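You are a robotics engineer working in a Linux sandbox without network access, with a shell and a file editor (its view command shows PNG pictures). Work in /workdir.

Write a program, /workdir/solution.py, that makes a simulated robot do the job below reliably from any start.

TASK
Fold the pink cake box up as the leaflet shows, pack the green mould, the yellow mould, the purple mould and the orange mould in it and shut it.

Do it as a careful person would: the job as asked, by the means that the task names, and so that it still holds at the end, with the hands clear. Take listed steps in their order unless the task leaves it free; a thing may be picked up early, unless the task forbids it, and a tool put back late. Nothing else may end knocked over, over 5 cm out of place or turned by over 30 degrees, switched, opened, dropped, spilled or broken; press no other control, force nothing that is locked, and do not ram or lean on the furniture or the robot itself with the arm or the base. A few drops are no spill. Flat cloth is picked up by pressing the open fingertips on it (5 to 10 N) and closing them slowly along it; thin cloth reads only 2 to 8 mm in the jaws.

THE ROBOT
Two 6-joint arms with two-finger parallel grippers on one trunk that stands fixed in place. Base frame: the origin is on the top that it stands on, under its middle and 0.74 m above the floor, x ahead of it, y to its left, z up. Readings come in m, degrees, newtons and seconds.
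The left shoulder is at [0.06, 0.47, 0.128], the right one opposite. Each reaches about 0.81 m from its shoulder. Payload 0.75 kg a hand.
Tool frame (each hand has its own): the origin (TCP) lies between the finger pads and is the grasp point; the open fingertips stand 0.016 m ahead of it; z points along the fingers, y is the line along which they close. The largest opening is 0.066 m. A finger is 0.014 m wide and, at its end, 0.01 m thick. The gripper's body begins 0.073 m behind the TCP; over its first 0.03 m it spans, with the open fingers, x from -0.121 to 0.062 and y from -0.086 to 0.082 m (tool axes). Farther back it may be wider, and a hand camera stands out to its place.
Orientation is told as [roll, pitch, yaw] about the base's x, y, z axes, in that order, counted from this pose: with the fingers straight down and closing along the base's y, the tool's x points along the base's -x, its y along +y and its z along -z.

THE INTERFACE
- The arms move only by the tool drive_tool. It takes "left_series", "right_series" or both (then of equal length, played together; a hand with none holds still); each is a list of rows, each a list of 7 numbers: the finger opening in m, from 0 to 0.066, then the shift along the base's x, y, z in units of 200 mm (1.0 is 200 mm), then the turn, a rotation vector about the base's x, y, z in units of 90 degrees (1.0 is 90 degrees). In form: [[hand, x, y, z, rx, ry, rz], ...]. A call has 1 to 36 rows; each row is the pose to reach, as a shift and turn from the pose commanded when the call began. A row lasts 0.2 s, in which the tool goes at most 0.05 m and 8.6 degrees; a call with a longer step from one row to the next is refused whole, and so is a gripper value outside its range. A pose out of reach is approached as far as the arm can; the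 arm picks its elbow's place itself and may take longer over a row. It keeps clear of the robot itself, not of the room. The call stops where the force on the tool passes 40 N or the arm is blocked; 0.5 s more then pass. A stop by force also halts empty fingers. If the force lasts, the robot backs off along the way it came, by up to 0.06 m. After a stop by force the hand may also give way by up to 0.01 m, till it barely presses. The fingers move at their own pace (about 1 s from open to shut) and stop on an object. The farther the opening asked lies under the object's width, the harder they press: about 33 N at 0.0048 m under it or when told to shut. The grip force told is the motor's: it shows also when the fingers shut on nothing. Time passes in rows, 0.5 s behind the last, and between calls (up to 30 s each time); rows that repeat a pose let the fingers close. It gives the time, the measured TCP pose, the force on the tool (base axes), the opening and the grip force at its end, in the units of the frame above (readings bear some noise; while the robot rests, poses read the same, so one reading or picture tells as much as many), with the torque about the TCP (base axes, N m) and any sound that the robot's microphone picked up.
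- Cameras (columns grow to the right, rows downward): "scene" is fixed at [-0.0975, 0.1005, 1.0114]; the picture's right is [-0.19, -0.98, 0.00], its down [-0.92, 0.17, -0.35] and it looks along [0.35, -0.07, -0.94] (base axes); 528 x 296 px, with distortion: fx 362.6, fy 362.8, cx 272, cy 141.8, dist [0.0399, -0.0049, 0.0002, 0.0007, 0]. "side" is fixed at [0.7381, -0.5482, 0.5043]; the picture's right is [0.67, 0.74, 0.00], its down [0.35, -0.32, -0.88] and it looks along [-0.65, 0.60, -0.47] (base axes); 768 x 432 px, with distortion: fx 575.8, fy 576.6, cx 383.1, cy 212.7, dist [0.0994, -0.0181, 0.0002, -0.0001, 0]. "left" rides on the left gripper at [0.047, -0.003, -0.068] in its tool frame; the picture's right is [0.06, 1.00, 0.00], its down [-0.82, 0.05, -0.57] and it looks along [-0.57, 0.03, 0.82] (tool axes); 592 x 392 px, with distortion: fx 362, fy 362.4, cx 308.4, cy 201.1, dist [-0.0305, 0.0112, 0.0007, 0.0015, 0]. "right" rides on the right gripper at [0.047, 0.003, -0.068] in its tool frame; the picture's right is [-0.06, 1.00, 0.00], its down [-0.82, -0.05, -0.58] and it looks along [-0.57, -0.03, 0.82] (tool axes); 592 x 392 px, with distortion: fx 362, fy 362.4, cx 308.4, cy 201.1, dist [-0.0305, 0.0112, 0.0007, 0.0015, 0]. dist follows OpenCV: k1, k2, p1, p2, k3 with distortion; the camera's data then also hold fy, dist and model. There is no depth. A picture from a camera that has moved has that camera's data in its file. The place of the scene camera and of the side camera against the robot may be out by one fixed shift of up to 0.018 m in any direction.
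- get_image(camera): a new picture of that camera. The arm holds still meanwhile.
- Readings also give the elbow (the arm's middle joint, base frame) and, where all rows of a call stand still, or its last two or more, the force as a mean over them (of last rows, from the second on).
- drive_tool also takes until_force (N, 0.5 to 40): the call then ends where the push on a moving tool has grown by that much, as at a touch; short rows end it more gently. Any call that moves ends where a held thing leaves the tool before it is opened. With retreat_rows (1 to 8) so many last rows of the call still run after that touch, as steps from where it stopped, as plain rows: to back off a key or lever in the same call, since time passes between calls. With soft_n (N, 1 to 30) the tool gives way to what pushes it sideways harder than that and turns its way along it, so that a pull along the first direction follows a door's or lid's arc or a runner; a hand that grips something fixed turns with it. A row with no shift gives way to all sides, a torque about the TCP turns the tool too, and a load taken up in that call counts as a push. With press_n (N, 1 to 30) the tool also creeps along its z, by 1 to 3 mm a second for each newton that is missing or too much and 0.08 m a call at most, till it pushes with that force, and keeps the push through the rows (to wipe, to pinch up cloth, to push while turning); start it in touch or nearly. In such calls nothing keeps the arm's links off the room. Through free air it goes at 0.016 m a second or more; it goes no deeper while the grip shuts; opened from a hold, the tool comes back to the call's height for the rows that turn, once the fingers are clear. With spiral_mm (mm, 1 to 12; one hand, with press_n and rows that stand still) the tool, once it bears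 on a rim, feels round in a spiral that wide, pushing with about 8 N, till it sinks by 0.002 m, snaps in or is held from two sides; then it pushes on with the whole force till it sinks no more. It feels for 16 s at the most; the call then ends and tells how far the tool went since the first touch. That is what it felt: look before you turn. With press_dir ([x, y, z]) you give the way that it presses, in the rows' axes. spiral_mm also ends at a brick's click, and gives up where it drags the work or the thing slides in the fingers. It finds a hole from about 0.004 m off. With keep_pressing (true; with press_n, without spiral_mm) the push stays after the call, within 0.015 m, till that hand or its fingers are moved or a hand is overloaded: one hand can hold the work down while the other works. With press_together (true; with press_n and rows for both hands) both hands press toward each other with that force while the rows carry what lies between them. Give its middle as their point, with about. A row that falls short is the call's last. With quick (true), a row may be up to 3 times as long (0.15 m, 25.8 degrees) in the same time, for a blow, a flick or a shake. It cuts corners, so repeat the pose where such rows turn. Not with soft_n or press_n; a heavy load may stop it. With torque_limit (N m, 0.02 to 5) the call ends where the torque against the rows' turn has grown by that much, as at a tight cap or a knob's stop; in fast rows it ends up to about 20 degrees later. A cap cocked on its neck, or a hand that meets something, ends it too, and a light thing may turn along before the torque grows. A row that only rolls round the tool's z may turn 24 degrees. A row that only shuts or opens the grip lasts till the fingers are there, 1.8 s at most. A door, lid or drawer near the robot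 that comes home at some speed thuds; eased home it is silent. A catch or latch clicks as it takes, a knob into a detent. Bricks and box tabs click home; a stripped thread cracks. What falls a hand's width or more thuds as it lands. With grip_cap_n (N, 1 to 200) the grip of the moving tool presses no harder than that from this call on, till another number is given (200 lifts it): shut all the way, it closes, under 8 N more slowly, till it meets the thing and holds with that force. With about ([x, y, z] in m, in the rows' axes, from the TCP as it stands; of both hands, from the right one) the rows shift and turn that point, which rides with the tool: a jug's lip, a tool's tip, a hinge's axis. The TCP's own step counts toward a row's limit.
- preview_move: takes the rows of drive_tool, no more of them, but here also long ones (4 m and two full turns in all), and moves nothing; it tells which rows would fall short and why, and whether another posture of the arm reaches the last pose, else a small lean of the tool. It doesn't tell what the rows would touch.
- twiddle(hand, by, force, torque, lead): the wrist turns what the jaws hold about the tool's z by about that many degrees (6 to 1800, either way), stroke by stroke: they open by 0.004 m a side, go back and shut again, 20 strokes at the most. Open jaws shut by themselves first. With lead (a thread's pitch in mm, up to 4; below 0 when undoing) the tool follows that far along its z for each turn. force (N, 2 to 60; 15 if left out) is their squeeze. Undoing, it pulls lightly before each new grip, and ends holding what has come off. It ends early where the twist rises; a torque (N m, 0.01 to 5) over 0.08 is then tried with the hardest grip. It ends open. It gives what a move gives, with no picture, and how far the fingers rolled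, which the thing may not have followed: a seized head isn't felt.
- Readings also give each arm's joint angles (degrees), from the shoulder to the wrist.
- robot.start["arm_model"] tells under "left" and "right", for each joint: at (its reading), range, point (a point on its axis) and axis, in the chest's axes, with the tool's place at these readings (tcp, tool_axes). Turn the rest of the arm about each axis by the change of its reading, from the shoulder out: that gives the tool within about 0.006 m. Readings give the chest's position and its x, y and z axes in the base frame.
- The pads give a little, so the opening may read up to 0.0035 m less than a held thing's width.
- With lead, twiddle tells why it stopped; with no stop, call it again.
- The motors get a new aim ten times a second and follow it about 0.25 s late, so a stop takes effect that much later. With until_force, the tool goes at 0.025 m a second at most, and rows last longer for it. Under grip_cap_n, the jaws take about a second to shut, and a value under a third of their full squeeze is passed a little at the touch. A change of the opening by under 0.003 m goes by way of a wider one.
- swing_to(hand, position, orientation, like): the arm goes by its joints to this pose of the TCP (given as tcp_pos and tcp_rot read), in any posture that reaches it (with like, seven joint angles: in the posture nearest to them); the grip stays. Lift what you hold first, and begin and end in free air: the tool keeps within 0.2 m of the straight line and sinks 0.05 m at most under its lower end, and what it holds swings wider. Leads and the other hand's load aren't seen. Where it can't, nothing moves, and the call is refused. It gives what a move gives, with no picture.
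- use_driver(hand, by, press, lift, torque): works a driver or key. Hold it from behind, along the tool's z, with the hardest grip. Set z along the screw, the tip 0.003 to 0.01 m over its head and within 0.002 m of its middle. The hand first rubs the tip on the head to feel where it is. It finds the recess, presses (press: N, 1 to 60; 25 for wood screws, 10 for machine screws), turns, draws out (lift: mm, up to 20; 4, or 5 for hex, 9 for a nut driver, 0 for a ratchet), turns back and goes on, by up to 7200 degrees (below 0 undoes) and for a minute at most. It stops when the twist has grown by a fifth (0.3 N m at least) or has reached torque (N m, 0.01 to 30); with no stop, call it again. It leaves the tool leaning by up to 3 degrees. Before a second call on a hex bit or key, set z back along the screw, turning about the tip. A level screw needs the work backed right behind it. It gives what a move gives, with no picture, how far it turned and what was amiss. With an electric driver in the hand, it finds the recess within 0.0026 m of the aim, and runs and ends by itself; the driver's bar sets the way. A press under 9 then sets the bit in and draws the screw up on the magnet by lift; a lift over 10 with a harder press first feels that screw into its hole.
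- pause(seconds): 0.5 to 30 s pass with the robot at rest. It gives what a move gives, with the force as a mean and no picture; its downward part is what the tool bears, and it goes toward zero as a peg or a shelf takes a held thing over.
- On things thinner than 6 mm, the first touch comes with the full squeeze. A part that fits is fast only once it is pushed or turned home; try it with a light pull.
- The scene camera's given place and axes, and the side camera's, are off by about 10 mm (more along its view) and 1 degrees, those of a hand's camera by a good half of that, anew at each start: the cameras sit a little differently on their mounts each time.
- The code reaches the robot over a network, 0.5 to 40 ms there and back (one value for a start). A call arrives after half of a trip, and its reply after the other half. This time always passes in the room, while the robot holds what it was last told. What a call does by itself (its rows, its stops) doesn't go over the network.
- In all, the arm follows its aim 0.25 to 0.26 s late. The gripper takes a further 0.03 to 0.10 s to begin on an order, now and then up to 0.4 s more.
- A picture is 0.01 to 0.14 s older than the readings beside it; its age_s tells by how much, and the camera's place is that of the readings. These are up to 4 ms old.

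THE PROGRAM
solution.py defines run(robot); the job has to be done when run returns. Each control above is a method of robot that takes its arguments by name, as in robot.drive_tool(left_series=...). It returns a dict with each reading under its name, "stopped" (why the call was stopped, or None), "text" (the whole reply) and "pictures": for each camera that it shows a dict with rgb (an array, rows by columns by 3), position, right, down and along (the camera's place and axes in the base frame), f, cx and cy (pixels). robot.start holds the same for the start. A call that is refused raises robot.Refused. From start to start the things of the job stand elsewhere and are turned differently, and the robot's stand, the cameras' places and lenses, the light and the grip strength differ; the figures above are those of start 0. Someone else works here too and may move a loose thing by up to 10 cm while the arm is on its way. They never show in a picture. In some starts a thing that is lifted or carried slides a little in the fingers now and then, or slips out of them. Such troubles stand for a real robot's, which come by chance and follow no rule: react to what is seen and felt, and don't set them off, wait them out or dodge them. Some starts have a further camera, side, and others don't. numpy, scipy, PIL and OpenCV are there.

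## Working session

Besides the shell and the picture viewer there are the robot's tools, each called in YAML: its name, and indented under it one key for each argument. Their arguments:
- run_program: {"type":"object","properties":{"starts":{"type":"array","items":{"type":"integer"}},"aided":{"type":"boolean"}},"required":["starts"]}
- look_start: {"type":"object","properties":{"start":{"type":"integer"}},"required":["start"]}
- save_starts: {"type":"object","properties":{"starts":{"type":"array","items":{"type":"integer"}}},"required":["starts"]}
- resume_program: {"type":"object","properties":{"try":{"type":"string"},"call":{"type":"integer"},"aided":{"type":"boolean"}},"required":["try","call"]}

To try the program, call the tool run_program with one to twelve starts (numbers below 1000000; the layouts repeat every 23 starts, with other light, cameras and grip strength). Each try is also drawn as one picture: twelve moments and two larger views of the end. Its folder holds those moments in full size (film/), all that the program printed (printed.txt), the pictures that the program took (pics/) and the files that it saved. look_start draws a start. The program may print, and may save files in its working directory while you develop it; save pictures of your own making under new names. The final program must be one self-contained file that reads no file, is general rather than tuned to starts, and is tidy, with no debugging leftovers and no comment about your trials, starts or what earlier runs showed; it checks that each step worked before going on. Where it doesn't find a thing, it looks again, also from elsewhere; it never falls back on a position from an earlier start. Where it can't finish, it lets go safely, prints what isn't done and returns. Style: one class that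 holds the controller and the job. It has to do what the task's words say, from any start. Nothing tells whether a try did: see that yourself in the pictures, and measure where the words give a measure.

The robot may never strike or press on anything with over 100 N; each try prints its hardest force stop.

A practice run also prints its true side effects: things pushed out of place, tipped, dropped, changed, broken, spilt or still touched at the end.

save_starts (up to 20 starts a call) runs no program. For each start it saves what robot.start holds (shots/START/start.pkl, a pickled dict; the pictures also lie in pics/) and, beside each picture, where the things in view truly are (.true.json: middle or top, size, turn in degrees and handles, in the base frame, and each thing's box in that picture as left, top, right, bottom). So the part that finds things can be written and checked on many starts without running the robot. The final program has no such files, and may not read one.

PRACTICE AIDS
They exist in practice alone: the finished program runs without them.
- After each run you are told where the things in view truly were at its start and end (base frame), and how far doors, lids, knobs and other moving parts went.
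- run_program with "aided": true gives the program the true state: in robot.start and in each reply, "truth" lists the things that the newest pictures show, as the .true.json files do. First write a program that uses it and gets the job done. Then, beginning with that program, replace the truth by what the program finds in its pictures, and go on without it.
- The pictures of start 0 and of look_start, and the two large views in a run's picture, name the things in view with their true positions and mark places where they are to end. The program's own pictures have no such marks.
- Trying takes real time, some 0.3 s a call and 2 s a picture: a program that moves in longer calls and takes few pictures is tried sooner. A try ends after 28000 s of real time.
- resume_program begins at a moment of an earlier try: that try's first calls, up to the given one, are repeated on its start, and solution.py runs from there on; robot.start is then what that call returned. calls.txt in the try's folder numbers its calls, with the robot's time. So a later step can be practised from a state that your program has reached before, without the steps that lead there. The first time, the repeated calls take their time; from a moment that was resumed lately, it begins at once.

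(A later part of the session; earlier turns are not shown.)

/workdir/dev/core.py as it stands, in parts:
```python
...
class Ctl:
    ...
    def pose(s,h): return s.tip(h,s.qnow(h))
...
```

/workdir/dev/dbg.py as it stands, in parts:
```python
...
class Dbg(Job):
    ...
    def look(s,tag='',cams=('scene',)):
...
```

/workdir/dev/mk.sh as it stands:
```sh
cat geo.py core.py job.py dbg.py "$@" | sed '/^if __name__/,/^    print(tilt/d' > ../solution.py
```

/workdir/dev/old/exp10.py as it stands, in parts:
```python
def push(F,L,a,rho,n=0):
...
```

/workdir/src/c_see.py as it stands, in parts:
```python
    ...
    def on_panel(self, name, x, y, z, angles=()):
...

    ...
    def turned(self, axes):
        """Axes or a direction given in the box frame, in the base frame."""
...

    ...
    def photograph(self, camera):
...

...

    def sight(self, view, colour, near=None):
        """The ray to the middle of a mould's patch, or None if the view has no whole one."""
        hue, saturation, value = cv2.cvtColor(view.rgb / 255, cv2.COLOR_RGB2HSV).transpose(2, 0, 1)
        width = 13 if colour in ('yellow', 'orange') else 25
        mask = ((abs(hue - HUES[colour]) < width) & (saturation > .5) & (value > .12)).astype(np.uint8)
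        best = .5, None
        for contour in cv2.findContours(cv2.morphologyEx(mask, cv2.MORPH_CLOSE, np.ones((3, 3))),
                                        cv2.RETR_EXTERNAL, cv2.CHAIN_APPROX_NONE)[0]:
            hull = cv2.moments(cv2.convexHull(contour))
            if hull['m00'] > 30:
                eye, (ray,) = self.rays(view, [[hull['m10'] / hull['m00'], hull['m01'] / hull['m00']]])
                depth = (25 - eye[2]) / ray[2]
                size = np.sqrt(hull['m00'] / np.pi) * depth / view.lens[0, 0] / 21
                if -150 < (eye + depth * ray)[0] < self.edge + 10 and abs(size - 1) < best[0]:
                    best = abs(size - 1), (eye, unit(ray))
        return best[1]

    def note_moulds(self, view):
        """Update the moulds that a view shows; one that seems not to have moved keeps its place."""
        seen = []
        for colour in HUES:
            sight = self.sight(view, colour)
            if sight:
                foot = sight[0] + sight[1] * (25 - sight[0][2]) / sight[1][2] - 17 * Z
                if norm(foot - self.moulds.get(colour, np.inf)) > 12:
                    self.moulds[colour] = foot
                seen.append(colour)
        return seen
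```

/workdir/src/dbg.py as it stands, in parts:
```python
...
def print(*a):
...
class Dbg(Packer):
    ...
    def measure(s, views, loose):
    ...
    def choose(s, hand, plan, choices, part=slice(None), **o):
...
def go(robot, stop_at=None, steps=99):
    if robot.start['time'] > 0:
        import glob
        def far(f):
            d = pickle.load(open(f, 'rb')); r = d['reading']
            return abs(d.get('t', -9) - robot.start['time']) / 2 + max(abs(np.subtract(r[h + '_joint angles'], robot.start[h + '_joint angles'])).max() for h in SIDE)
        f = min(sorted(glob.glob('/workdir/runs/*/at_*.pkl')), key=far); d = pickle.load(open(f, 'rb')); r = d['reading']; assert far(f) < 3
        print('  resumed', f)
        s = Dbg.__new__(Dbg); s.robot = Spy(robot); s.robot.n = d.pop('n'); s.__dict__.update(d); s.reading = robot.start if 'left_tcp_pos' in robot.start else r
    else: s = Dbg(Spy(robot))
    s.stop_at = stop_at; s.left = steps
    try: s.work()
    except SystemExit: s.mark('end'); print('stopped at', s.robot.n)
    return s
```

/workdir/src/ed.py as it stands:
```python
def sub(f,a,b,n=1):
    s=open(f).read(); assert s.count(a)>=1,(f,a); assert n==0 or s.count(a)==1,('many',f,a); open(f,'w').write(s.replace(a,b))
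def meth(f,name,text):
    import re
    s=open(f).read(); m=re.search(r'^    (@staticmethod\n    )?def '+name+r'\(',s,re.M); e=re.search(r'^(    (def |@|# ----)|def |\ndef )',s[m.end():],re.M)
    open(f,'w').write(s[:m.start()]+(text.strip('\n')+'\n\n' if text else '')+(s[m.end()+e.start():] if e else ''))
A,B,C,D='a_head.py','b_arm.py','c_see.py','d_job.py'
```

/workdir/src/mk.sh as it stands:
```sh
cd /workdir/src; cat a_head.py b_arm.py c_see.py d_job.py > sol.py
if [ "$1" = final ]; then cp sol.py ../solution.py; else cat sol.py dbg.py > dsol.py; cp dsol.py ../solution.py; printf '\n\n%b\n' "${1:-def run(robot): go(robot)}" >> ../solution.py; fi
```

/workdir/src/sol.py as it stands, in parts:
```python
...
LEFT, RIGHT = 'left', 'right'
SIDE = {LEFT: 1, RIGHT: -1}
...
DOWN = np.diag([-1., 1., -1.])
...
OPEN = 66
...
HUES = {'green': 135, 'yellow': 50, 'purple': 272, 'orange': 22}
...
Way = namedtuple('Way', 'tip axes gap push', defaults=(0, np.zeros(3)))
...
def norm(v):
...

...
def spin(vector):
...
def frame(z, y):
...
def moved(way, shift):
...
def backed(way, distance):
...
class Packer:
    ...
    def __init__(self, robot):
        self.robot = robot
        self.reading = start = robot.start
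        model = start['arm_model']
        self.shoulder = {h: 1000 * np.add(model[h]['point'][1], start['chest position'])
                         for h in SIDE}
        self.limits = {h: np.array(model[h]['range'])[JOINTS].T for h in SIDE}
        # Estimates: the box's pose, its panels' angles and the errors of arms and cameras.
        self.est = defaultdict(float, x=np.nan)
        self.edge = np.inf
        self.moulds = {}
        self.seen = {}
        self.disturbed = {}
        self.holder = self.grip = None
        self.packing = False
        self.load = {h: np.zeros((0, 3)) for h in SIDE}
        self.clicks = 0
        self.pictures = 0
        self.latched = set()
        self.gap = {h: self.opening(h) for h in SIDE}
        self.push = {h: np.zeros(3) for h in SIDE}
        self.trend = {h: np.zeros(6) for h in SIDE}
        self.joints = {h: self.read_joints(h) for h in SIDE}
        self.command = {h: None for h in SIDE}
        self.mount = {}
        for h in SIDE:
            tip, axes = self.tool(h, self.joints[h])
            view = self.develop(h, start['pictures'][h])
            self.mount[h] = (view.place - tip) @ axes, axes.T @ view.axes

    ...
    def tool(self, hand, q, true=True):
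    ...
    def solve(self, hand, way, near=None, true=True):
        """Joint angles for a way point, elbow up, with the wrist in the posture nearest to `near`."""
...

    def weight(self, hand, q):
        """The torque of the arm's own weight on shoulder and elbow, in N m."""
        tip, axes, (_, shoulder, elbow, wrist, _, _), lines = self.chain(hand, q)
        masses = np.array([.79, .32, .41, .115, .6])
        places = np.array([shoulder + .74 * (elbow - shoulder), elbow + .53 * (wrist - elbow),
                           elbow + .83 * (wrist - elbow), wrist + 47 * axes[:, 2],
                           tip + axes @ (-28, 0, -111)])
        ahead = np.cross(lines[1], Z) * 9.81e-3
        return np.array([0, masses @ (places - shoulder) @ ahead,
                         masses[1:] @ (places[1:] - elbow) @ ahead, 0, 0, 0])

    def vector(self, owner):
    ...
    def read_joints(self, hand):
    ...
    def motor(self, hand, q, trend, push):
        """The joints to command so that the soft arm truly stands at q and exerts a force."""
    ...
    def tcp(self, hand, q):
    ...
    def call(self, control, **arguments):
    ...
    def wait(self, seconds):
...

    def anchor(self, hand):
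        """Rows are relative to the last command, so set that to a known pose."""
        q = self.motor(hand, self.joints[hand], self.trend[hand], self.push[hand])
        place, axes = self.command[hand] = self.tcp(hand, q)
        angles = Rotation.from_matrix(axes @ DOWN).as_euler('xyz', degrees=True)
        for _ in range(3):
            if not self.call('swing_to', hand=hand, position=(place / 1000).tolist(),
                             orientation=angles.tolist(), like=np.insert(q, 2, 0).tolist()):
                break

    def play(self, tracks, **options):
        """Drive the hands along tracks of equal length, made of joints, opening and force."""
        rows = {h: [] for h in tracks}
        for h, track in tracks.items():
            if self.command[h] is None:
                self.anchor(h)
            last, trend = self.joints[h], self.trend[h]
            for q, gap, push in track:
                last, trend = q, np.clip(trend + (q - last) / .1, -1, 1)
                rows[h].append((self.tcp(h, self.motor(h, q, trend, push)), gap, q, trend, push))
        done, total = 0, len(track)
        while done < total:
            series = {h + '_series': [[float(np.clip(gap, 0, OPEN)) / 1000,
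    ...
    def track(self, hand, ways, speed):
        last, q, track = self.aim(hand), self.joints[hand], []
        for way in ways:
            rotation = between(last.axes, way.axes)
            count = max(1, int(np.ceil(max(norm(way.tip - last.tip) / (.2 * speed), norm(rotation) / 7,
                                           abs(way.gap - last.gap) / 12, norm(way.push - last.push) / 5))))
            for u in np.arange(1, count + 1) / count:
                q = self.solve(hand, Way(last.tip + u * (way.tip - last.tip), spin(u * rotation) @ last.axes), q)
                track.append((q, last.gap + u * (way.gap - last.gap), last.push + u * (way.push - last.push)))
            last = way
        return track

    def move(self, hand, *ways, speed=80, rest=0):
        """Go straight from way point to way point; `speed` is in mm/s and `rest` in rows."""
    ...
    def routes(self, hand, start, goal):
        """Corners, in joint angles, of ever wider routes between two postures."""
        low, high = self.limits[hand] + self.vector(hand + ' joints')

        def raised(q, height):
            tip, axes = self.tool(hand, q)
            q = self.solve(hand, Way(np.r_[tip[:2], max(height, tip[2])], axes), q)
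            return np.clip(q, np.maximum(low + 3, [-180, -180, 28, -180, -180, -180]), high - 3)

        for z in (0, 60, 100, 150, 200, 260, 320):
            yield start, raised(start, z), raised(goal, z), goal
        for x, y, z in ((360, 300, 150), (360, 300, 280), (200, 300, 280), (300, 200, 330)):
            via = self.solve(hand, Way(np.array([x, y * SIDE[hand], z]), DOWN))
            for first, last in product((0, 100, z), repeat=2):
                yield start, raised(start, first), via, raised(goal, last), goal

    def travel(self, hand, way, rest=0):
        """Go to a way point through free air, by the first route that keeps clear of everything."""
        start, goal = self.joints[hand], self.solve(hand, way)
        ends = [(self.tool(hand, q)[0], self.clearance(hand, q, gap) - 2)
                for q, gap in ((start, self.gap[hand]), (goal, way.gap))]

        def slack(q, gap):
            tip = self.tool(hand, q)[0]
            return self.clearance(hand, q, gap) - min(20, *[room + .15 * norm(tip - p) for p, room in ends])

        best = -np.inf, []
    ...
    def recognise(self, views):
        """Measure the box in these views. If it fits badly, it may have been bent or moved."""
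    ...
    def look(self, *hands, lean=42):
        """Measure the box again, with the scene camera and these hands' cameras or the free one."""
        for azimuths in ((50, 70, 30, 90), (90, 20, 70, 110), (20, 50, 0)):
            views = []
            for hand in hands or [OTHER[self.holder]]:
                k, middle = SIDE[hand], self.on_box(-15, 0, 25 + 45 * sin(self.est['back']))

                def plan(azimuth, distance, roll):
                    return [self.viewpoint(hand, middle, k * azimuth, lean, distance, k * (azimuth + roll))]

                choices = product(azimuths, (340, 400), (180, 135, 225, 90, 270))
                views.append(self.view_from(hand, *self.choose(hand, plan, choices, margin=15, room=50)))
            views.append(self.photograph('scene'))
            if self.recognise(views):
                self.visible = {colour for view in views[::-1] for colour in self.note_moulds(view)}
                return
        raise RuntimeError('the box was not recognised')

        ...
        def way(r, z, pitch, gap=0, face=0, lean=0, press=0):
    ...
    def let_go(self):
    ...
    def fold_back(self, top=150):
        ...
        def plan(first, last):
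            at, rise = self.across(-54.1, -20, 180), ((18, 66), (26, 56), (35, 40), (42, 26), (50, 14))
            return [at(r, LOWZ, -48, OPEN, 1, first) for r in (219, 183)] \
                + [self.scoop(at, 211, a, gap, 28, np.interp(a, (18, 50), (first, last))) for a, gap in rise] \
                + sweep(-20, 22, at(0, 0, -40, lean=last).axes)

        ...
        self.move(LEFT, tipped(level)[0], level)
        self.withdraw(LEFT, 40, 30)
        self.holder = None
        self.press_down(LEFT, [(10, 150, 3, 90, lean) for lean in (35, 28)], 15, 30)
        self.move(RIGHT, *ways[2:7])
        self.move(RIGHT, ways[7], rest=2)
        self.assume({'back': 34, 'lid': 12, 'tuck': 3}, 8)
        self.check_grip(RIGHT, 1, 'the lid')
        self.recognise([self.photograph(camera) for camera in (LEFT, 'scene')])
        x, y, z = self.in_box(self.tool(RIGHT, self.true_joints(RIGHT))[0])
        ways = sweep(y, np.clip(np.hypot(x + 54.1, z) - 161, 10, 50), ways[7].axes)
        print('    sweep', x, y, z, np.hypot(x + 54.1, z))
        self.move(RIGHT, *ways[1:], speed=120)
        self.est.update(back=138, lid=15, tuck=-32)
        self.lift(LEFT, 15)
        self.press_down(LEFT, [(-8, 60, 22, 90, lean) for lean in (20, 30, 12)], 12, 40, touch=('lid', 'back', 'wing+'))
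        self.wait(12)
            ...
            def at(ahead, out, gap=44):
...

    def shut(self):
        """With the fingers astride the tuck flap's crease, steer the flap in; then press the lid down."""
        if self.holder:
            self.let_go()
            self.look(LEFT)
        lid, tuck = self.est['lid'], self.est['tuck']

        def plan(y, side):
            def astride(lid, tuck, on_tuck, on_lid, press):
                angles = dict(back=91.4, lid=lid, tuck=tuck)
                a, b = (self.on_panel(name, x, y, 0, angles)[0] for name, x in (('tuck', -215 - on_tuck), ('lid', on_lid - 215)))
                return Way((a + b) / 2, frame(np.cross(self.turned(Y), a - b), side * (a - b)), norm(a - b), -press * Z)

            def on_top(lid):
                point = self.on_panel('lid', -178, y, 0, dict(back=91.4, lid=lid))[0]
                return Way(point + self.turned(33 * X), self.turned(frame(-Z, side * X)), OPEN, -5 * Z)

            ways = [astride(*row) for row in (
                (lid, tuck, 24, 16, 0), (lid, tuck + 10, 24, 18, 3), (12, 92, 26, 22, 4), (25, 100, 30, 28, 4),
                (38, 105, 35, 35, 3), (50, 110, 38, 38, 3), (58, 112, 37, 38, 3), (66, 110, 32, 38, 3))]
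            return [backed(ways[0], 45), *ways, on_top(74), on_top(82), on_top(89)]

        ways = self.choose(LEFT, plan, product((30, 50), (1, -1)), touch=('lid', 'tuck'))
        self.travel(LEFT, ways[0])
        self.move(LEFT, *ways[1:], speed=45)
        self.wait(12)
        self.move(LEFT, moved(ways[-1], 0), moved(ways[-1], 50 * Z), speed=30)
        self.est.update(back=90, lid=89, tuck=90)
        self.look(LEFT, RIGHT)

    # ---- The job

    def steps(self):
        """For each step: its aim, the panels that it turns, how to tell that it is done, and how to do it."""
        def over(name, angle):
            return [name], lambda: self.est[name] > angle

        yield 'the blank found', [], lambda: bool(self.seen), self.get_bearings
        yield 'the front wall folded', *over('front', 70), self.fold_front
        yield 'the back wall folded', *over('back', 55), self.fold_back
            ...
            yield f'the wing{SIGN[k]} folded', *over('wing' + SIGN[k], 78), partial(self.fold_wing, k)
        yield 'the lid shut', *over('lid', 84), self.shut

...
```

```bash
cd /workdir/src; export OMP_NUM_THREADS=1; cat > e1.py <<'EOF'
from ed import *
sub(D,'at(r, LOWZ, -48','at(r, 26, -48')
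sub(D,"        print('    sweep', x, y, z, np.hypot(x + 54.1, z))\n","")
sub(D,"""        self.recognise([self.photograph(camera) for camera in (LEFT, 'scene')])
""","""        self.measure([self.photograph(camera) for camera in (LEFT, 'scene')], self.disturbed)
""")
sub(D,"np.hypot(x + 54.1, z) - 161, 10, 50)","np.hypot(x + 54.1, z) - 163, 10, 50)")
sub(B,"""        self.command = {h: None for h in SIDE}
""","""        self.command = {}
        self.anchored = set()
""")
meth(B,'anchor','''
    def anchor(self, hand):
        """Rows are relative to the last command, so set that to a known pose."""
        q = self.motor(hand, self.joints[hand], self.trend[hand], self.push[hand])
        place, axes = self.command[hand] = self.tcp(hand, q)
        angles = Rotation.from_matrix(axes @ DOWN).as_euler('xyz', degrees=True)
        try:
            for _ in range(3):
                if not self.call('swing_to', hand=hand, position=(place / 1000).tolist(),
                                 orientation=angles.tolist(), like=np.insert(q, 2, 0).tolist()):
                    break
            self.anchored.add(hand)
        except self.robot.Refused:
            self.command[hand] = self.tcp(hand, self.read_joints(hand))
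            self.anchored.discard(hand)
''')
sub(B,"if self.command[h] is None:","if h not in self.anchored:")
sub(B,"""                q = self.solve(hand, Way(last.tip + u * (way.tip - last.tip), spin(u * rotation) @ last.axes), q)
""","""                step = Way(last.tip + u * (way.tip - last.tip), spin(u * rotation) @ last.axes)
                q = self.within(hand, self.solve(hand, step, q))
""")
sub(B,"""    def weight(self""",'''    def within(self, hand, q):
        """The nearest joint angles that the arm can take, with the elbow still bent."""
        low, high = self.limits[hand] + self.vector(hand + ' joints')
        return np.clip(q, np.maximum(low + 2, [-180, -180, 22, -180, -180, -180]), high - 2)

    def weight(self''')
sub(B,"""        low, high = self.limits[hand] + self.vector(hand + ' joints')

        def raised(q, height):
            tip, axes = self.tool(hand, q)
            q = self.solve(hand, Way(np.r_[tip[:2], max(height, tip[2])], axes), q)
            return np.clip(q, np.maximum(low + 3, [-180, -180, 28, -180, -180, -180]), high - 3)
""","""        def raised(q, height):
            tip, axes = self.tool(hand, q)
            return self.within(hand, self.solve(hand, Way(np.r_[tip[:2], max(height, tip[2])], axes), q))
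""")
sub(B,"[-180, -180, 22, -180","[-180, -180, 25, -180")
sub(B,"start, goal = self.joints[hand], self.solve(hand, way)","start, goal = self.joints[hand], self.within(hand, self.solve(hand, way))")
sub(D,"""                self.visible = {colour for view in views[::-1] for colour in self.note_moulds(view)}
""","""                for view in views[::-1]:
                    self.note_moulds(view)
""")
sub(C,"def sight(self, view, colour, near=None)","def sight(self, view, colour)")
sub(C,"""        seen = []
        for colour in HUES:""","""        for colour in HUES:""")
sub(C,"""                seen.append(colour)
        return seen
""","")
meth(D,'shut','''
    def shut(self):
        """With the fingers astride the tuck flap's crease, steer the flap in; then press the lid down."""
        if self.holder:
            self.let_go()
            self.look(LEFT)
        lid, tuck = self.est['lid'], self.est['tuck']
        start = lid + self.est['back'] - 91.4
        guide = [(12, 92, 26, 22, 4), (25, 100, 30, 28, 4), (38, 105, 35, 35, 3), (50, 110, 38, 38, 3),
                 (58, 112, 37, 38, 3), (66, 110, 32, 38, 3)]
        guide = [row for row in guide if row[0] > min(start, 55)]

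        def plan(y, side):
            def astride(lid, tuck, on_tuck, on_lid, press):
                angles = dict(back=91.4, lid=lid, tuck=tuck)
                a, b = (self.on_panel(name, x, y, 0, angles)[0]
                        for name, x in (('tuck', -215 - on_tuck), ('lid', on_lid - 215)))
                return Way((a + b) / 2, frame(np.cross(self.turned(Y), a - b), side * (a - b)), norm(a - b),
                           -press * Z)

            def on_top(lid, press=5):
                point = self.on_panel('lid', -178, y, 0, dict(back=91.4, lid=lid))[0]
                return Way(point + self.turned(33 * X), self.turned(frame(-Z, side * X)), OPEN, -press * Z)

            if start > 68:
                return [backed(on_top(start), 45), on_top(start, 0), on_top(89, 8)]
            reach = max(16, guide[0][3] - 6)
            ways = [astride(lid, tuck, max(24, reach), reach, 0), astride(lid, tuck + 10, max(24, reach), reach + 2, 3),
                    *[astride(*row) for row in guide]]
            return [backed(ways[0], 45), *ways, on_top(74), on_top(82), on_top(89)]

        ways = self.choose(LEFT, plan, product((30, 50), (1, -1)), touch=('lid', 'tuck'))
        self.travel(LEFT, ways[0])
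        self.move(LEFT, *ways[1:], speed=45)
        self.wait(12)
        self.move(LEFT, moved(ways[-1], 0), moved(ways[-1], 50 * Z), speed=30)
        self.est.update(back=90, lid=90, tuck=90)
        self.look(LEFT, RIGHT, lean=68)
''')
sub(D,"yield 'the lid shut', *over('lid', 84), self.shut","yield 'the lid shut', ['lid', 'tuck'], lambda: self.est['back'] + self.est['lid'] > 175, self.shut")
sub('dbg.py',"s.__dict__.update(d);","s.anchored = set(SIDE); s.__dict__.update(d);")
EOF
python3 e1.py; sh mk.sh "def run(robot): globals().update(VERBOSE=True); go(robot)"; ls ../runs | tail -12; cat ../runs/063_start11/log.txt | tail -32
```

```text
062_start9
063_start0
063_start11
063_start4
063_start9
064_start0
065_start9
066_start0
067_start9
068_start0
069_start9
070_start0
  mould [145.  283.5   7.3] err [10.  -2.5 -2.2]
  look24 0.84 t711 (281 18 1) err[ 7.7 -3.6  0. ] front=83[88] be+=84[89] i+=100[95] i-=100[92]
orange_mould_packed #303
  mould [ 91.8 218.9   7.1] err [ 9.8 -2.1 -2.4]
  look25 0.85 t752 (282 19 1) err[ 7.7 -3.4 -0.4] front=83[88] be+=84[89] i+=100[95] i-=100[92]
tuck_flap_folded #319
  look26 0.82 t764 (272 -30 -0) err[ 7.1 -3.1 -0.2] front=88 be-=83[89] top-=80[87] i-=100[94]
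    tight fold_tuck left margin 21@1 room 11@14
  look27 0.85 t797 (272 -31 -0) err[ 7.6 -4.2 -0. ] tuck=69 be-=83[89] top-=80[87] i-=100[93]
wing+_folded #336
    tight fold_wing left margin 16@0 room 10@9
  look28 0.88 t827 (272 -33 0) err[ 8.1 -4.2  0.1] be+=84[90] wing+=88 be-=83[90] top-=80[88] i-=100[93]
wing-_folded #344
    tight grab_side left margin 23@0 room 9@1
  look29 0.87 t847 (270 20 -1) err[ 8.2  0.1 -0.7] tilt1 be+=84[90]
    tight fold_wing right margin 14@0 room 10@9
  look30 0.88 t874 (270 24 -1) err[ 7.5  2.1 -1. ] tilt1 be+=84[90] be-=83[90] wing-=87 top-=80[87]
lid_shut #364
  look31 0.86 t885 (267 23 -1) err[ 8.2 -3.3 -0.8] be+=84[90] i+=100[95] be-=83[90] top-=80[87] i-=100[93]
  look32 0.88 t918 (267 26 -1) err[ 7.8 -0.4 -0.4] back=93 lid=83[91] tuck=90 i+=100[95] wing-=84[89] top-=80[87] i-=100[92]
    tight shut left margin -8@0 room 16@2
    NOTE #381 left hand out of reach, approached as far as the arm can: row 8 (row 8: joint 5 at its end (1 is at the shoulder); short
Trouble on the way to the lid shut: it found no way there; nothing moved
    !! margin left -8 withdraw
    !! margin left -11 withdraw
    NOTE #384 left hand out of reach, approached as far as the arm can: row 2 (row 2: joint 5 at its end (1 is at the shoulder); short
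Cannot go on: it found no way there; nothing moved
    !! margin left -11 withdraw
    !! margin left -14 withdraw
    NOTE #387 left hand out of reach, approached as far as the arm can: row 2 (row 2: joint 5 at its end (1 is at the shoulder); short
The hands could not be parked: it found no way there; nothing moved
Not done: the lid shut
```

run_program:
  starts: [0,1,2,3,4,5,6,7,8,9,10,12]
  aided: true

```text
start 0: the program ran to its end; ended at 1065 s after 436 calls; force stops 0; side effects: none; picture: runs/071_start0/film.png
truly, at the start (base frame, m): pink cake box middle [0.222, -0.044, 0.002], turned 75.0 degrees; mould middle [0.104, 0.311, 0.02], turned -109.0 degrees; pink cake box inside top [0.218, -0.043, 0.003], turned 75.0 degrees; mould middle [0.077, 0.231, 0.02], turned -102.0 degrees; mould middle [0.184, 0.284, 0.02], turned -95.0 degrees; mould middle [0.157, 0.204, 0.02], turned -88.0 degrees; pink cake box right front ear middle [0.333, 0.059, 0.002], turned to -0.0 degrees (shut 90.0, open 0.0); pink cake box right outer wall middle [0.258, 0.088, 0.002], turned to -0.0 degrees (shut 90.0, open 0.0); pink cake box front wall middle [0.301, -0.065, 0.002], turned to -0.0 degrees (shut 90.0, open 0.0); pink cake box right wall top middle [0.266, 0.118, 0.002], turned to 0.0 degrees (shut 90.0, open 0.0); pink cake box right inner wall middle [0.274, 0.148, 0.002], turned to 0.0 degrees (shut 90.0, open 0.0); pink cake box right back ear middle [0.178, 0.101, 0.002], turned to 0.0 degrees (shut 90.0, open 0.0); pink cake box back wall middle [0.143, -0.023, 0.002], turned to -0.0 degrees (shut 90.0, open 0.0); pink cake box left front ear middle [0.267, -0.189, 0.002], turned to -0.0 degrees (shut 90.0, open 0.0); pink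 cake box right lid wing middle [0.095, 0.111, 0.002], turned to 0.0 degrees (shut 90.0, open 0.0); pink cake box left outer wall middle [0.187, -0.176, 0.002], turned to -0.0 degrees (shut 90.0, open 0.0)
truly, at the end (base frame, m): pink cake box middle [0.264, 0.023, 0.002], turned 90.0 degrees; mould middle [0.248, -0.043, 0.013], turned -78.0 degrees; pink cake box inside top [0.26, 0.023, 0.003], turned 90.0 degrees; mould middle [0.249, 0.002, 0.013], turned -103.0 degrees; mould middle [0.253, 0.045, 0.013], turned -88.0 degrees; mould middle [0.251, 0.09, 0.013], turned -177.0 degrees; pink cake box right wall top middle [0.265, 0.128, 0.058], turned to 86.2 degrees (shut 90.0, open 0.0); small white board middle [0.135, 0.255, 0.005], turned -109.0 degrees; pink cake box right front ear middle [0.296, 0.128, 0.029], turned to 89.5 degrees (shut 90.0, open 0.0); pink cake box right outer wall middle [0.265, 0.131, 0.03], turned to 89.6 degrees (shut 90.0, open 0.0); pink cake box right inner wall middle [0.265, 0.125, 0.03], turned to 94.0 degrees (shut 90.0, open 0.0); pink cake box right lid wing middle [0.264, 0.121, 0.035], turned to 87.9 degrees (shut 90.0, open 0.0); pink cake box right back ear middle [0.235, 0.128, 0.028], turned to 89.5 degrees (shut 90.0, open 0.0); pink cake box left wall top middle [0.264, -0.082, 0.058], turned to 85.8 degrees (shut 90.0, open 0.0); pink cake box left front ear middle [0.295, -0.082, 0.029], turned to 89.5 degrees (shut 90.0, open 0.0); pink cake box left outer wall middle [0.264, -0.086, 0.03], turned to 89.5 degrees (shut 90.0, open 0.0)
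truly, parts that move: pink cake box right front ear turns from 90 (shut) to 0 (open) degrees: -0 at the start, -26.7 to 155.3 on the way, 89.5 at the end; pink cake box right outer wall turns from 90 (shut) to 0 (open) degrees: -0 at the start, -0 to 90.5 on the way, 89.6 at the end; pink cake box front wall turns from 90 (shut) to 0 (open) degrees: -0 at the start, -0 to 147.5 on the way, 88.5 at the end; pink cake box right wall top turns from 90 (shut) to 0 (open) degrees: 0 at the start, 0 to 98.5 on the way, 86.2 at the end; pink cake box right inner wall turns from 90 (shut) to 0 (open) degrees: 0 at the start, 0 to 111.9 on the way, 94 at the end; pink cake box right back ear turns from 90 (shut) to 0 (open) degrees: 0 at the start, -58.8 to 150 on the way, 89.5 at the end; pink cake box back wall turns from 90 (shut) to 0 (open) degrees: -0 at the start, -0.1 to 156.5 on the way, 91.4 at the end; pink cake box left front ear turns from 90 (shut) to 0 (open) degrees: -0 at the start, -26.7 to 156.7 on the way, 89.5 at the end
Trouble on the way to the back wall folded: the front wall is not in the left hand; Trouble on the way to the yellow mould packed: the yellow mould is not in the left hand; The box is packed and shut.;

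start 1: the program ran to its end; ended at 892 s after 374 calls; force stops 0; side effects: none; picture: runs/071_start1/film.png
truly, at the start (base frame, m): pink cake box middle [0.217, -0.036, 0.002], turned 126.0 degrees; mould middle [0.157, 0.227, 0.02], turned 42.0 degrees; pink cake box inside top [0.214, -0.039, 0.003], turned 126.0 degrees; mould middle [0.22, 0.282, 0.02], turned 49.0 degrees; mould middle [0.101, 0.289, 0.02], turned 56.0 degrees; mould middle [0.164, 0.345, 0.02], turned 63.0 degrees; pink cake box front wall middle [0.283, 0.011, 0.002], turned to -0.0 degrees (shut 90.0, open 0.0); pink cake box left front ear middle [0.358, -0.093, 0.002], turned to -0.0 degrees (shut 90.0, open 0.0); pink cake box right front ear middle [0.207, 0.115, 0.002], turned to -0.0 degrees (shut 90.0, open 0.0); pink cake box left outer wall middle [0.297, -0.147, 0.002], turned to -0.0 degrees (shut 90.0, open 0.0); pink cake box back wall middle [0.15, -0.085, 0.002], turned to -0.0 degrees (shut 90.0, open 0.0); pink cake box right outer wall middle [0.137, 0.074, 0.002], turned to -0.0 degrees (shut 90.0, open 0.0); pink cake box left wall top middle [0.315, -0.172, 0.002], turned to 0.0 degrees (shut 90.0, open 0.0); pink cake box right wall top middle [0.119, 0.1, 0.002], turned to 0.0 degrees (shut 90.0, open 0.0); pink cake box left back ear middle [0.227, -0.188, 0.002], turned to 0.0 degrees (shut 90.0, open 0.0); pink cake box left inner wall middle [0.333, -0.197, 0.002], turned to 0.0 degrees (shut 90.0, open 0.0)
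truly, at the end (base frame, m): pink cake box middle [0.264, 0.027, 0.002], turned 90.0 degrees; mould middle [0.247, -0.038, 0.013], turned 14.0 degrees; pink cake box inside top [0.26, 0.027, 0.003], turned 90.0 degrees; mould middle [0.247, 0.005, 0.013], turned 52.0 degrees; mould middle [0.246, 0.048, 0.013], turned 86.0 degrees; mould middle [0.162, 0.342, 0.02], turned 62.0 degrees; small white board middle [0.158, 0.283, 0.005], turned 41.0 degrees; pink cake box right wall top middle [0.264, 0.132, 0.058], turned to 86.2 degrees (shut 90.0, open 0.0); pink cake box right front ear middle [0.295, 0.132, 0.029], turned to 89.5 degrees (shut 90.0, open 0.0); pink cake box right outer wall middle [0.264, 0.135, 0.03], turned to 89.5 degrees (shut 90.0, open 0.0); pink cake box right inner wall middle [0.264, 0.128, 0.03], turned to 93.4 degrees (shut 90.0, open 0.0); pink cake box right lid wing middle [0.263, 0.124, 0.035], turned to 88.5 degrees (shut 90.0, open 0.0); pink cake box right back ear middle [0.234, 0.132, 0.028], turned to 89.5 degrees (shut 90.0, open 0.0); pink cake box left wall top middle [0.265, -0.078, 0.058], turned to 84.7 degrees (shut 90.0, open 0.0); pink cake box left front ear middle [0.296, -0.078, 0.029], turned to 89.5 degrees (shut 90.0, open 0.0); pink cake box left outer wall middle [0.265, -0.082, 0.03], turned to 89.5 degrees (shut 90.0, open 0.0)
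truly, parts that move: pink cake box front wall turns from 90 (shut) to 0 (open) degrees: -0 at the start, -0 to 147.7 on the way, 88.2 at the end; pink cake box left front ear turns from 90 (shut) to 0 (open) degrees: -0 at the start, -27.2 to 172 on the way, 89.5 at the end; pink cake box right front ear turns from 90 (shut) to 0 (open) degrees: -0 at the start, -27.2 to 154.6 on the way, 89.5 at the end; pink cake box left outer wall turns from 90 (shut) to 0 (open) degrees: -0 at the start, -0 to 91 on the way, 89.5 at the end; pink cake box back wall turns from 90 (shut) to 0 (open) degrees: -0 at the start, -0.2 to 155.6 on the way, 91.4 at the end; pink cake box right outer wall turns from 90 (shut) to 0 (open) degrees: -0 at the start, -0 to 90.6 on the way, 89.5 at the end; pink cake box left wall top turns from 90 (shut) to 0 (open) degrees: 0 at the start, 0 to 98.3 on the way, 84.7 at the end; pink cake box right wall top turns from 90 (shut) to 0 (open) degrees: 0 at the start, 0 to 98.7 on the way, 86.2 at the end
The box is packed and shut.;

start 2: the program ran to its end; ended at 992 s after 412 calls; force stops 1, the hardest at 48 N; side effects: none; picture: runs/071_start2/film.png
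truly, at the start (base frame, m): pink cake box middle [0.183, -0.108, 0.002], turned 117.0 degrees; mould middle [0.136, 0.221, 0.02], turned 3.0 degrees; pink cake box inside top [0.179, -0.11, 0.003], turned 117.0 degrees; mould middle [0.22, 0.225, 0.02], turned 10.0 degrees; mould middle [0.132, 0.305, 0.02], turned 17.0 degrees; mould middle [0.215, 0.309, 0.02], turned 24.0 degrees; pink cake box front wall middle [0.256, -0.071, 0.002], turned to -0.0 degrees (shut 90.0, open 0.0); pink cake box right front ear middle [0.196, 0.043, 0.002], turned to -0.0 degrees (shut 90.0, open 0.0); pink cake box right outer wall middle [0.12, 0.013, 0.002], turned to -0.0 degrees (shut 90.0, open 0.0); pink cake box right wall top middle [0.106, 0.041, 0.002], turned to 0.0 degrees (shut 90.0, open 0.0); pink cake box left front ear middle [0.314, -0.185, 0.002], turned to -0.0 degrees (shut 90.0, open 0.0); pink cake box right inner wall middle [0.092, 0.068, 0.002], turned to 0.0 degrees (shut 90.0, open 0.0); pink cake box back wall middle [0.11, -0.146, 0.002], turned to -0.0 degrees (shut 90.0, open 0.0); pink cake box right back ear middle [0.052, -0.031, 0.002], turned to 0.0 degrees (shut 90.0, open 0.0); pink cake box left outer wall middle [0.246, -0.229, 0.002], turned to -0.0 degrees (shut 90.0, open 0.0); small white board middle [0.176, 0.265, 0.005], turned 3.0 degrees
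truly, at the end (base frame, m): pink cake box middle [0.27, 0.021, 0.002], turned 90.0 degrees; mould middle [0.257, -0.044, 0.013], turned -30.0 degrees; pink cake box inside top [0.266, 0.021, 0.003], turned 90.0 degrees; mould middle [0.257, 0.001, 0.013], turned 12.0 degrees; mould middle [0.254, 0.044, 0.013], turned 17.0 degrees; mould middle [0.256, 0.089, 0.013], turned 24.0 degrees; small white board middle [0.174, 0.25, 0.005], turned 3.0 degrees; pink cake box right wall top middle [0.27, 0.126, 0.058], turned to 85.3 degrees (shut 90.0, open 0.0); pink cake box right front ear middle [0.301, 0.126, 0.029], turned to 89.5 degrees (shut 90.0, open 0.0); pink cake box right outer wall middle [0.27, 0.13, 0.03], turned to 89.5 degrees (shut 90.0, open 0.0); pink cake box right inner wall middle [0.27, 0.122, 0.031], turned to 93.9 degrees (shut 90.0, open 0.0); pink cake box right lid wing middle [0.269, 0.118, 0.035], turned to 88.9 degrees (shut 90.0, open 0.0); pink cake box right back ear middle [0.24, 0.126, 0.028], turned to 89.5 degrees (shut 90.0, open 0.0); pink cake box left wall top middle [0.271, -0.084, 0.058], turned to 84.1 degrees (shut 90.0, open 0.0); pink cake box left front ear middle [0.302, -0.084, 0.029], turned to 89.5 degrees (shut 90.0, open 0.0); pink cake box left outer wall middle [0.271, -0.088, 0.03], turned to 89.5 degrees (shut 90.0, open 0.0)
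truly, parts that move: pink cake box front wall turns from 90 (shut) to 0 (open) degrees: -0 at the start, -0 to 148 on the way, 88 at the end; pink cake box right front ear turns from 90 (shut) to 0 (open) degrees: -0 at the start, -27.8 to 155.7 on the way, 89.5 at the end; pink cake box right outer wall turns from 90 (shut) to 0 (open) degrees: -0 at the start, -0 to 90.6 on the way, 89.5 at the end; pink cake box right wall top turns from 90 (shut) to 0 (open) degrees: 0 at the start, 0 to 95.3 on the way, 85.3 at the end; pink cake box left front ear turns from 90 (shut) to 0 (open) degrees: -0 at the start, -27.8 to 155.6 on the way, 89.5 at the end; pink cake box right inner wall turns from 90 (shut) to 0 (open) degrees: 0 at the start, 0 to 112.1 on the way, 93.9 at the end; pink cake box back wall turns from 90 (shut) to 0 (open) degrees: -0 at the start, -0.2 to 154.8 on the way, 91.4 at the end; pink cake box right back ear turns from 90 (shut) to 0 (open) degrees: 0 at the start, -53.3 to 145.8 on the way, 89.5 at the end
Trouble on the way to the wing+ folded: stopped in row 3 (left hand): the force on the tool passed its limit at 48 N (the readings are from after the stop); the commanded pose is now the measured one; The box is packed and shut.;

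start 3: the program ran to its end; ended at 959 s after 399 calls; force stops 0; side effects: none; picture: runs/071_start3/film.png
truly, at the start (base frame, m): pink cake box middle [0.189, -0.058, 0.002], turned 99.0 degrees; mould middle [0.146, 0.341, 0.021], turned -140.0 degrees; pink cake box inside top [0.185, -0.058, 0.003], turned 99.0 degrees; mould middle [0.082, 0.287, 0.021], turned -133.0 degrees; mould middle [0.2, 0.277, 0.021], turned -126.0 degrees; mould middle [0.136, 0.223, 0.021], turned -119.0 degrees; pink cake box left inner wall middle [0.218, -0.254, 0.002], turned to -0.0 degrees (shut 90.0, open 0.0); pink cake box left wall top middle [0.214, -0.224, 0.002], turned to -0.0 degrees (shut 90.0, open 0.0); small white board middle [0.141, 0.282, 0.005], turned -140.0 degrees; pink cake box left front ear middle [0.288, -0.173, 0.002], turned to -0.0 degrees (shut 90.0, open 0.0); pink cake box left outer wall middle [0.209, -0.193, 0.002], turned to -0.0 degrees (shut 90.0, open 0.0); pink cake box left back ear middle [0.128, -0.197, 0.002], turned to 0.0 degrees (shut 90.0, open 0.0); pink cake box right inner wall middle [0.159, 0.139, 0.002], turned to -0.0 degrees (shut 90.0, open 0.0); pink cake box right front ear middle [0.25, 0.081, 0.002], turned to -0.0 degrees (shut 90.0, open 0.0); pink cake box right wall top middle [0.164, 0.108, 0.002], turned to -0.0 degrees (shut 90.0, open 0.0)
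truly, at the end (base frame, m): pink cake box middle [0.264, 0.024, 0.002], turned 89.0 degrees; mould middle [0.246, -0.04, 0.013], turned -140.0 degrees; pink cake box inside top [0.26, 0.024, 0.003], turned 89.0 degrees; mould middle [0.248, 0.003, 0.013], turned -102.0 degrees; mould middle [0.251, 0.046, 0.013], turned -123.0 degrees; mould middle [0.25, 0.089, 0.013], turned -149.0 degrees; small white board middle [0.139, 0.279, 0.005], turned -140.0 degrees; pink cake box right wall top middle [0.266, 0.129, 0.058], turned to 86.0 degrees (shut 90.0, open 0.0); pink cake box right front ear middle [0.297, 0.128, 0.029], turned to 89.5 degrees (shut 90.0, open 0.0); pink cake box right outer wall middle [0.266, 0.132, 0.03], turned to 89.5 degrees (shut 90.0, open 0.0); pink cake box right inner wall middle [0.266, 0.125, 0.031], turned to 93.4 degrees (shut 90.0, open 0.0); pink cake box right lid wing middle [0.265, 0.121, 0.035], turned to 88.6 degrees (shut 90.0, open 0.0); pink cake box right back ear middle [0.236, 0.129, 0.028], turned to 89.5 degrees (shut 90.0, open 0.0); pink cake box left wall top middle [0.262, -0.081, 0.058], turned to 85.3 degrees (shut 90.0, open 0.0); pink cake box left front ear middle [0.293, -0.082, 0.029], turned to 89.5 degrees (shut 90.0, open 0.0); pink cake box left outer wall middle [0.262, -0.085, 0.03], turned to 89.5 degrees (shut 90.0, open 0.0)
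truly, parts that move: pink cake box left inner wall turns from 90 (shut) to 0 (open) degrees: -0 at the start, -0 to 111 on the way, 93.9 at the end; pink cake box left wall top turns from 90 (shut) to 0 (open) degrees: -0 at the start, -0 to 98.6 on the way, 85.3 at the end; pink cake box left front ear turns from 90 (shut) to 0 (open) degrees: -0 at the start, -25.8 to 156.4 on the way, 89.5 at the end; pink cake box left outer wall turns from 90 (shut) to 0 (open) degrees: -0 at the start, -0 to 90.7 on the way, 89.5 at the end; pink cake box left back ear turns from 90 (shut) to 0 (open) degrees: 0 at the start, -37.4 to 143.4 on the way, 89.5 at the end; pink cake box right inner wall turns from 90 (shut) to 0 (open) degrees: -0 at the start, -0.1 to 111.7 on the way, 93.4 at the end; pink cake box right front ear turns from 90 (shut) to 0 (open) degrees: -0 at the start, -25.8 to 156.1 on the way, 89.5 at the end; pink cake box right wall top turns from 90 (shut) to 0 (open) degrees: -0 at the start, -0 to 98.7 on the way, 86 at the end
The box is packed and shut.;

start 4: the program ran to its end; ended at 939 s after 380 calls; force stops 0; side effects: none; picture: runs/071_start4/film.png
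truly, at the start (base frame, m): pink cake box middle [0.21, -0.105, 0.002], turned 67.0 degrees; mould middle [0.106, 0.249, 0.02], turned -68.0 degrees; pink cake box inside top [0.206, -0.104, 0.003], turned 67.0 degrees; mould middle [0.137, 0.171, 0.02], turned -61.0 degrees; mould middle [0.184, 0.28, 0.02], turned -54.0 degrees; mould middle [0.215, 0.202, 0.02], turned -47.0 degrees; pink cake box left front ear middle [0.234, -0.255, 0.002], turned to -0.0 degrees (shut 90.0, open 0.0); pink cake box left inner wall middle [0.132, -0.288, 0.002], turned to 0.0 degrees (shut 90.0, open 0.0); pink cake box left wall top middle [0.144, -0.26, 0.002], turned to 0.0 degrees (shut 90.0, open 0.0); pink cake box left outer wall middle [0.157, -0.231, 0.002], turned to -0.0 degrees (shut 90.0, open 0.0); pink cake box front wall middle [0.285, -0.137, 0.002], turned to -0.0 degrees (shut 90.0, open 0.0); small white board middle [0.16, 0.226, 0.005], turned -68.0 degrees
truly, at the end (base frame, m): pink cake box middle [0.27, 0.025, 0.002], turned 91.0 degrees; mould middle [0.256, -0.04, 0.013], turned -67.0 degrees; pink cake box inside top [0.266, 0.025, 0.003], turned 91.0 degrees; mould middle [0.256, 0.005, 0.013], turned -144.0 degrees; mould middle [0.255, 0.047, 0.013], turned -53.0 degrees; mould middle [0.228, 0.153, 0.013], turned -43.0 degrees; small white board middle [0.155, 0.232, 0.005], turned -64.0 degrees; pink cake box right wall top middle [0.268, 0.13, 0.058], turned to 85.3 degrees (shut 90.0, open 0.0); pink cake box right front ear middle [0.299, 0.131, 0.029], turned to 89.5 degrees (shut 90.0, open 0.0); pink cake box right outer wall middle [0.268, 0.133, 0.03], turned to 89.6 degrees (shut 90.0, open 0.0); pink cake box right inner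 wall middle [0.268, 0.127, 0.031], turned to 94.9 degrees (shut 90.0, open 0.0); pink cake box right lid wing middle [0.267, 0.122, 0.035], turned to 87.9 degrees (shut 90.0, open 0.0); pink cake box right back ear middle [0.238, 0.129, 0.028], turned to 89.5 degrees (shut 90.0, open 0.0); pink cake box left wall top middle [0.273, -0.08, 0.058], turned to 85.5 degrees (shut 90.0, open 0.0); pink cake box left outer wall middle [0.273, -0.084, 0.03], turned to 89.5 degrees (shut 90.0, open 0.0); pink cake box left front ear middle [0.304, -0.08, 0.029], turned to 89.5 degrees (shut 90.0, open 0.0)
truly, parts that move: pink cake box left front ear turns from 90 (shut) to 0 (open) degrees: -0 at the start, -26.5 to 156 on the way, 89.5 at the end; pink cake box left inner wall turns from 90 (shut) to 0 (open) degrees: 0 at the start, 0 to 111.9 on the way, 94.2 at the end; pink cake box left wall top turns from 90 (shut) to 0 (open) degrees: 0 at the start, 0 to 98.4 on the way, 85.5 at the end; pink cake box left outer wall turns from 90 (shut) to 0 (open) degrees: -0 at the start, -0 to 90.6 on the way, 89.5 at the end; pink cake box front wall turns from 90 (shut) to 0 (open) degrees: -0 at the start, -0 to 147.4 on the way, 88.8 at the end; pink cake box left back ear turns from 90 (shut) to 0 (open) degrees: 0 at the start, -39.2 to 144.3 on the way, 89.5 at the end; pink cake box back wall turns from 90 (shut) to 0 (open) degrees: -0 at the start, -0.1 to 156.2 on the way, 91.4 at the end; pink cake box right front ear turns from 90 (shut) to 0 (open) degrees: -0 at the start, -26.5 to 156 on the way, 89.5 at the end
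The box is packed and shut.;

start 5: the program ran to its end; ended at 998 s after 417 calls; force stops 0; side effects: none; picture: runs/071_start5/film.png
truly, at the start (base frame, m): pink cake box middle [0.211, -0.067, 0.002], turned 57.0 degrees; mould middle [0.189, 0.268, 0.02], turned -8.0 degrees; pink cake box inside top [0.208, -0.065, 0.003], turned 57.0 degrees; mould middle [0.272, 0.255, 0.02], turned -1.0 degrees; mould middle [0.202, 0.351, 0.02], turned 5.0 degrees; mould middle [0.285, 0.338, 0.02], turned 12.0 degrees; small white board middle [0.237, 0.303, 0.005], turned -8.0 degrees; pink cake box left front ear middle [0.208, -0.219, 0.002], turned to -0.0 degrees (shut 90.0, open 0.0); pink cake box right inner wall middle [0.32, 0.099, 0.002], turned to 0.0 degrees (shut 90.0, open 0.0); pink cake box front wall middle [0.279, -0.112, 0.002], turned to -0.0 degrees (shut 90.0, open 0.0); pink cake box left inner wall middle [0.102, -0.233, 0.002], turned to 0.0 degrees (shut 90.0, open 0.0); pink cake box left wall top middle [0.119, -0.208, 0.002], turned to 0.0 degrees (shut 90.0, open 0.0); pink cake box left outer wall middle [0.136, -0.181, 0.002], turned to -0.0 degrees (shut 90.0, open 0.0); pink cake box right lid wing middle [0.139, 0.121, 0.002], turned to 0.0 degrees (shut 90.0, open 0.0); pink cake box right wall top middle [0.303, 0.073, 0.002], turned to 0.0 degrees (shut 90.0, open 0.0); pink cake box right back ear middle [0.214, 0.084, 0.002], turned to 0.0 degrees (shut 90.0, open 0.0)
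truly, at the end (base frame, m): pink cake box middle [0.27, 0.022, 0.002], turned 89.0 degrees; mould middle [0.255, -0.042, 0.013], turned -13.0 degrees; pink cake box inside top [0.266, 0.022, 0.003], turned 89.0 degrees; mould middle [0.253, 0.002, 0.013], turned -1.0 degrees; mould middle [0.258, 0.045, 0.013], turned 6.0 degrees; mould middle [0.257, 0.089, 0.013], turned 14.0 degrees; small white board middle [0.237, 0.303, 0.005], turned -9.0 degrees; pink cake box right wall top middle [0.273, 0.127, 0.058], turned to 87.1 degrees (shut 90.0, open 0.0); pink cake box right front ear middle [0.304, 0.126, 0.029], turned to 89.5 degrees (shut 90.0, open 0.0); pink cake box right outer wall middle [0.273, 0.13, 0.03], turned to 89.5 degrees (shut 90.0, open 0.0); pink cake box right inner wall middle [0.272, 0.123, 0.03], turned to 92.3 degrees (shut 90.0, open 0.0); pink cake box right lid wing middle [0.272, 0.119, 0.035], turned to 88.8 degrees (shut 90.0, open 0.0); pink cake box right back ear middle [0.243, 0.127, 0.028], turned to 89.5 degrees (shut 90.0, open 0.0); pink cake box left wall top middle [0.268, -0.083, 0.058], turned to 86.5 degrees (shut 90.0, open 0.0); pink cake box left front ear middle [0.299, -0.084, 0.029], turned to 89.5 degrees (shut 90.0, open 0.0); pink cake box left outer wall middle [0.268, -0.087, 0.03], turned to 89.5 degrees (shut 90.0, open 0.0)
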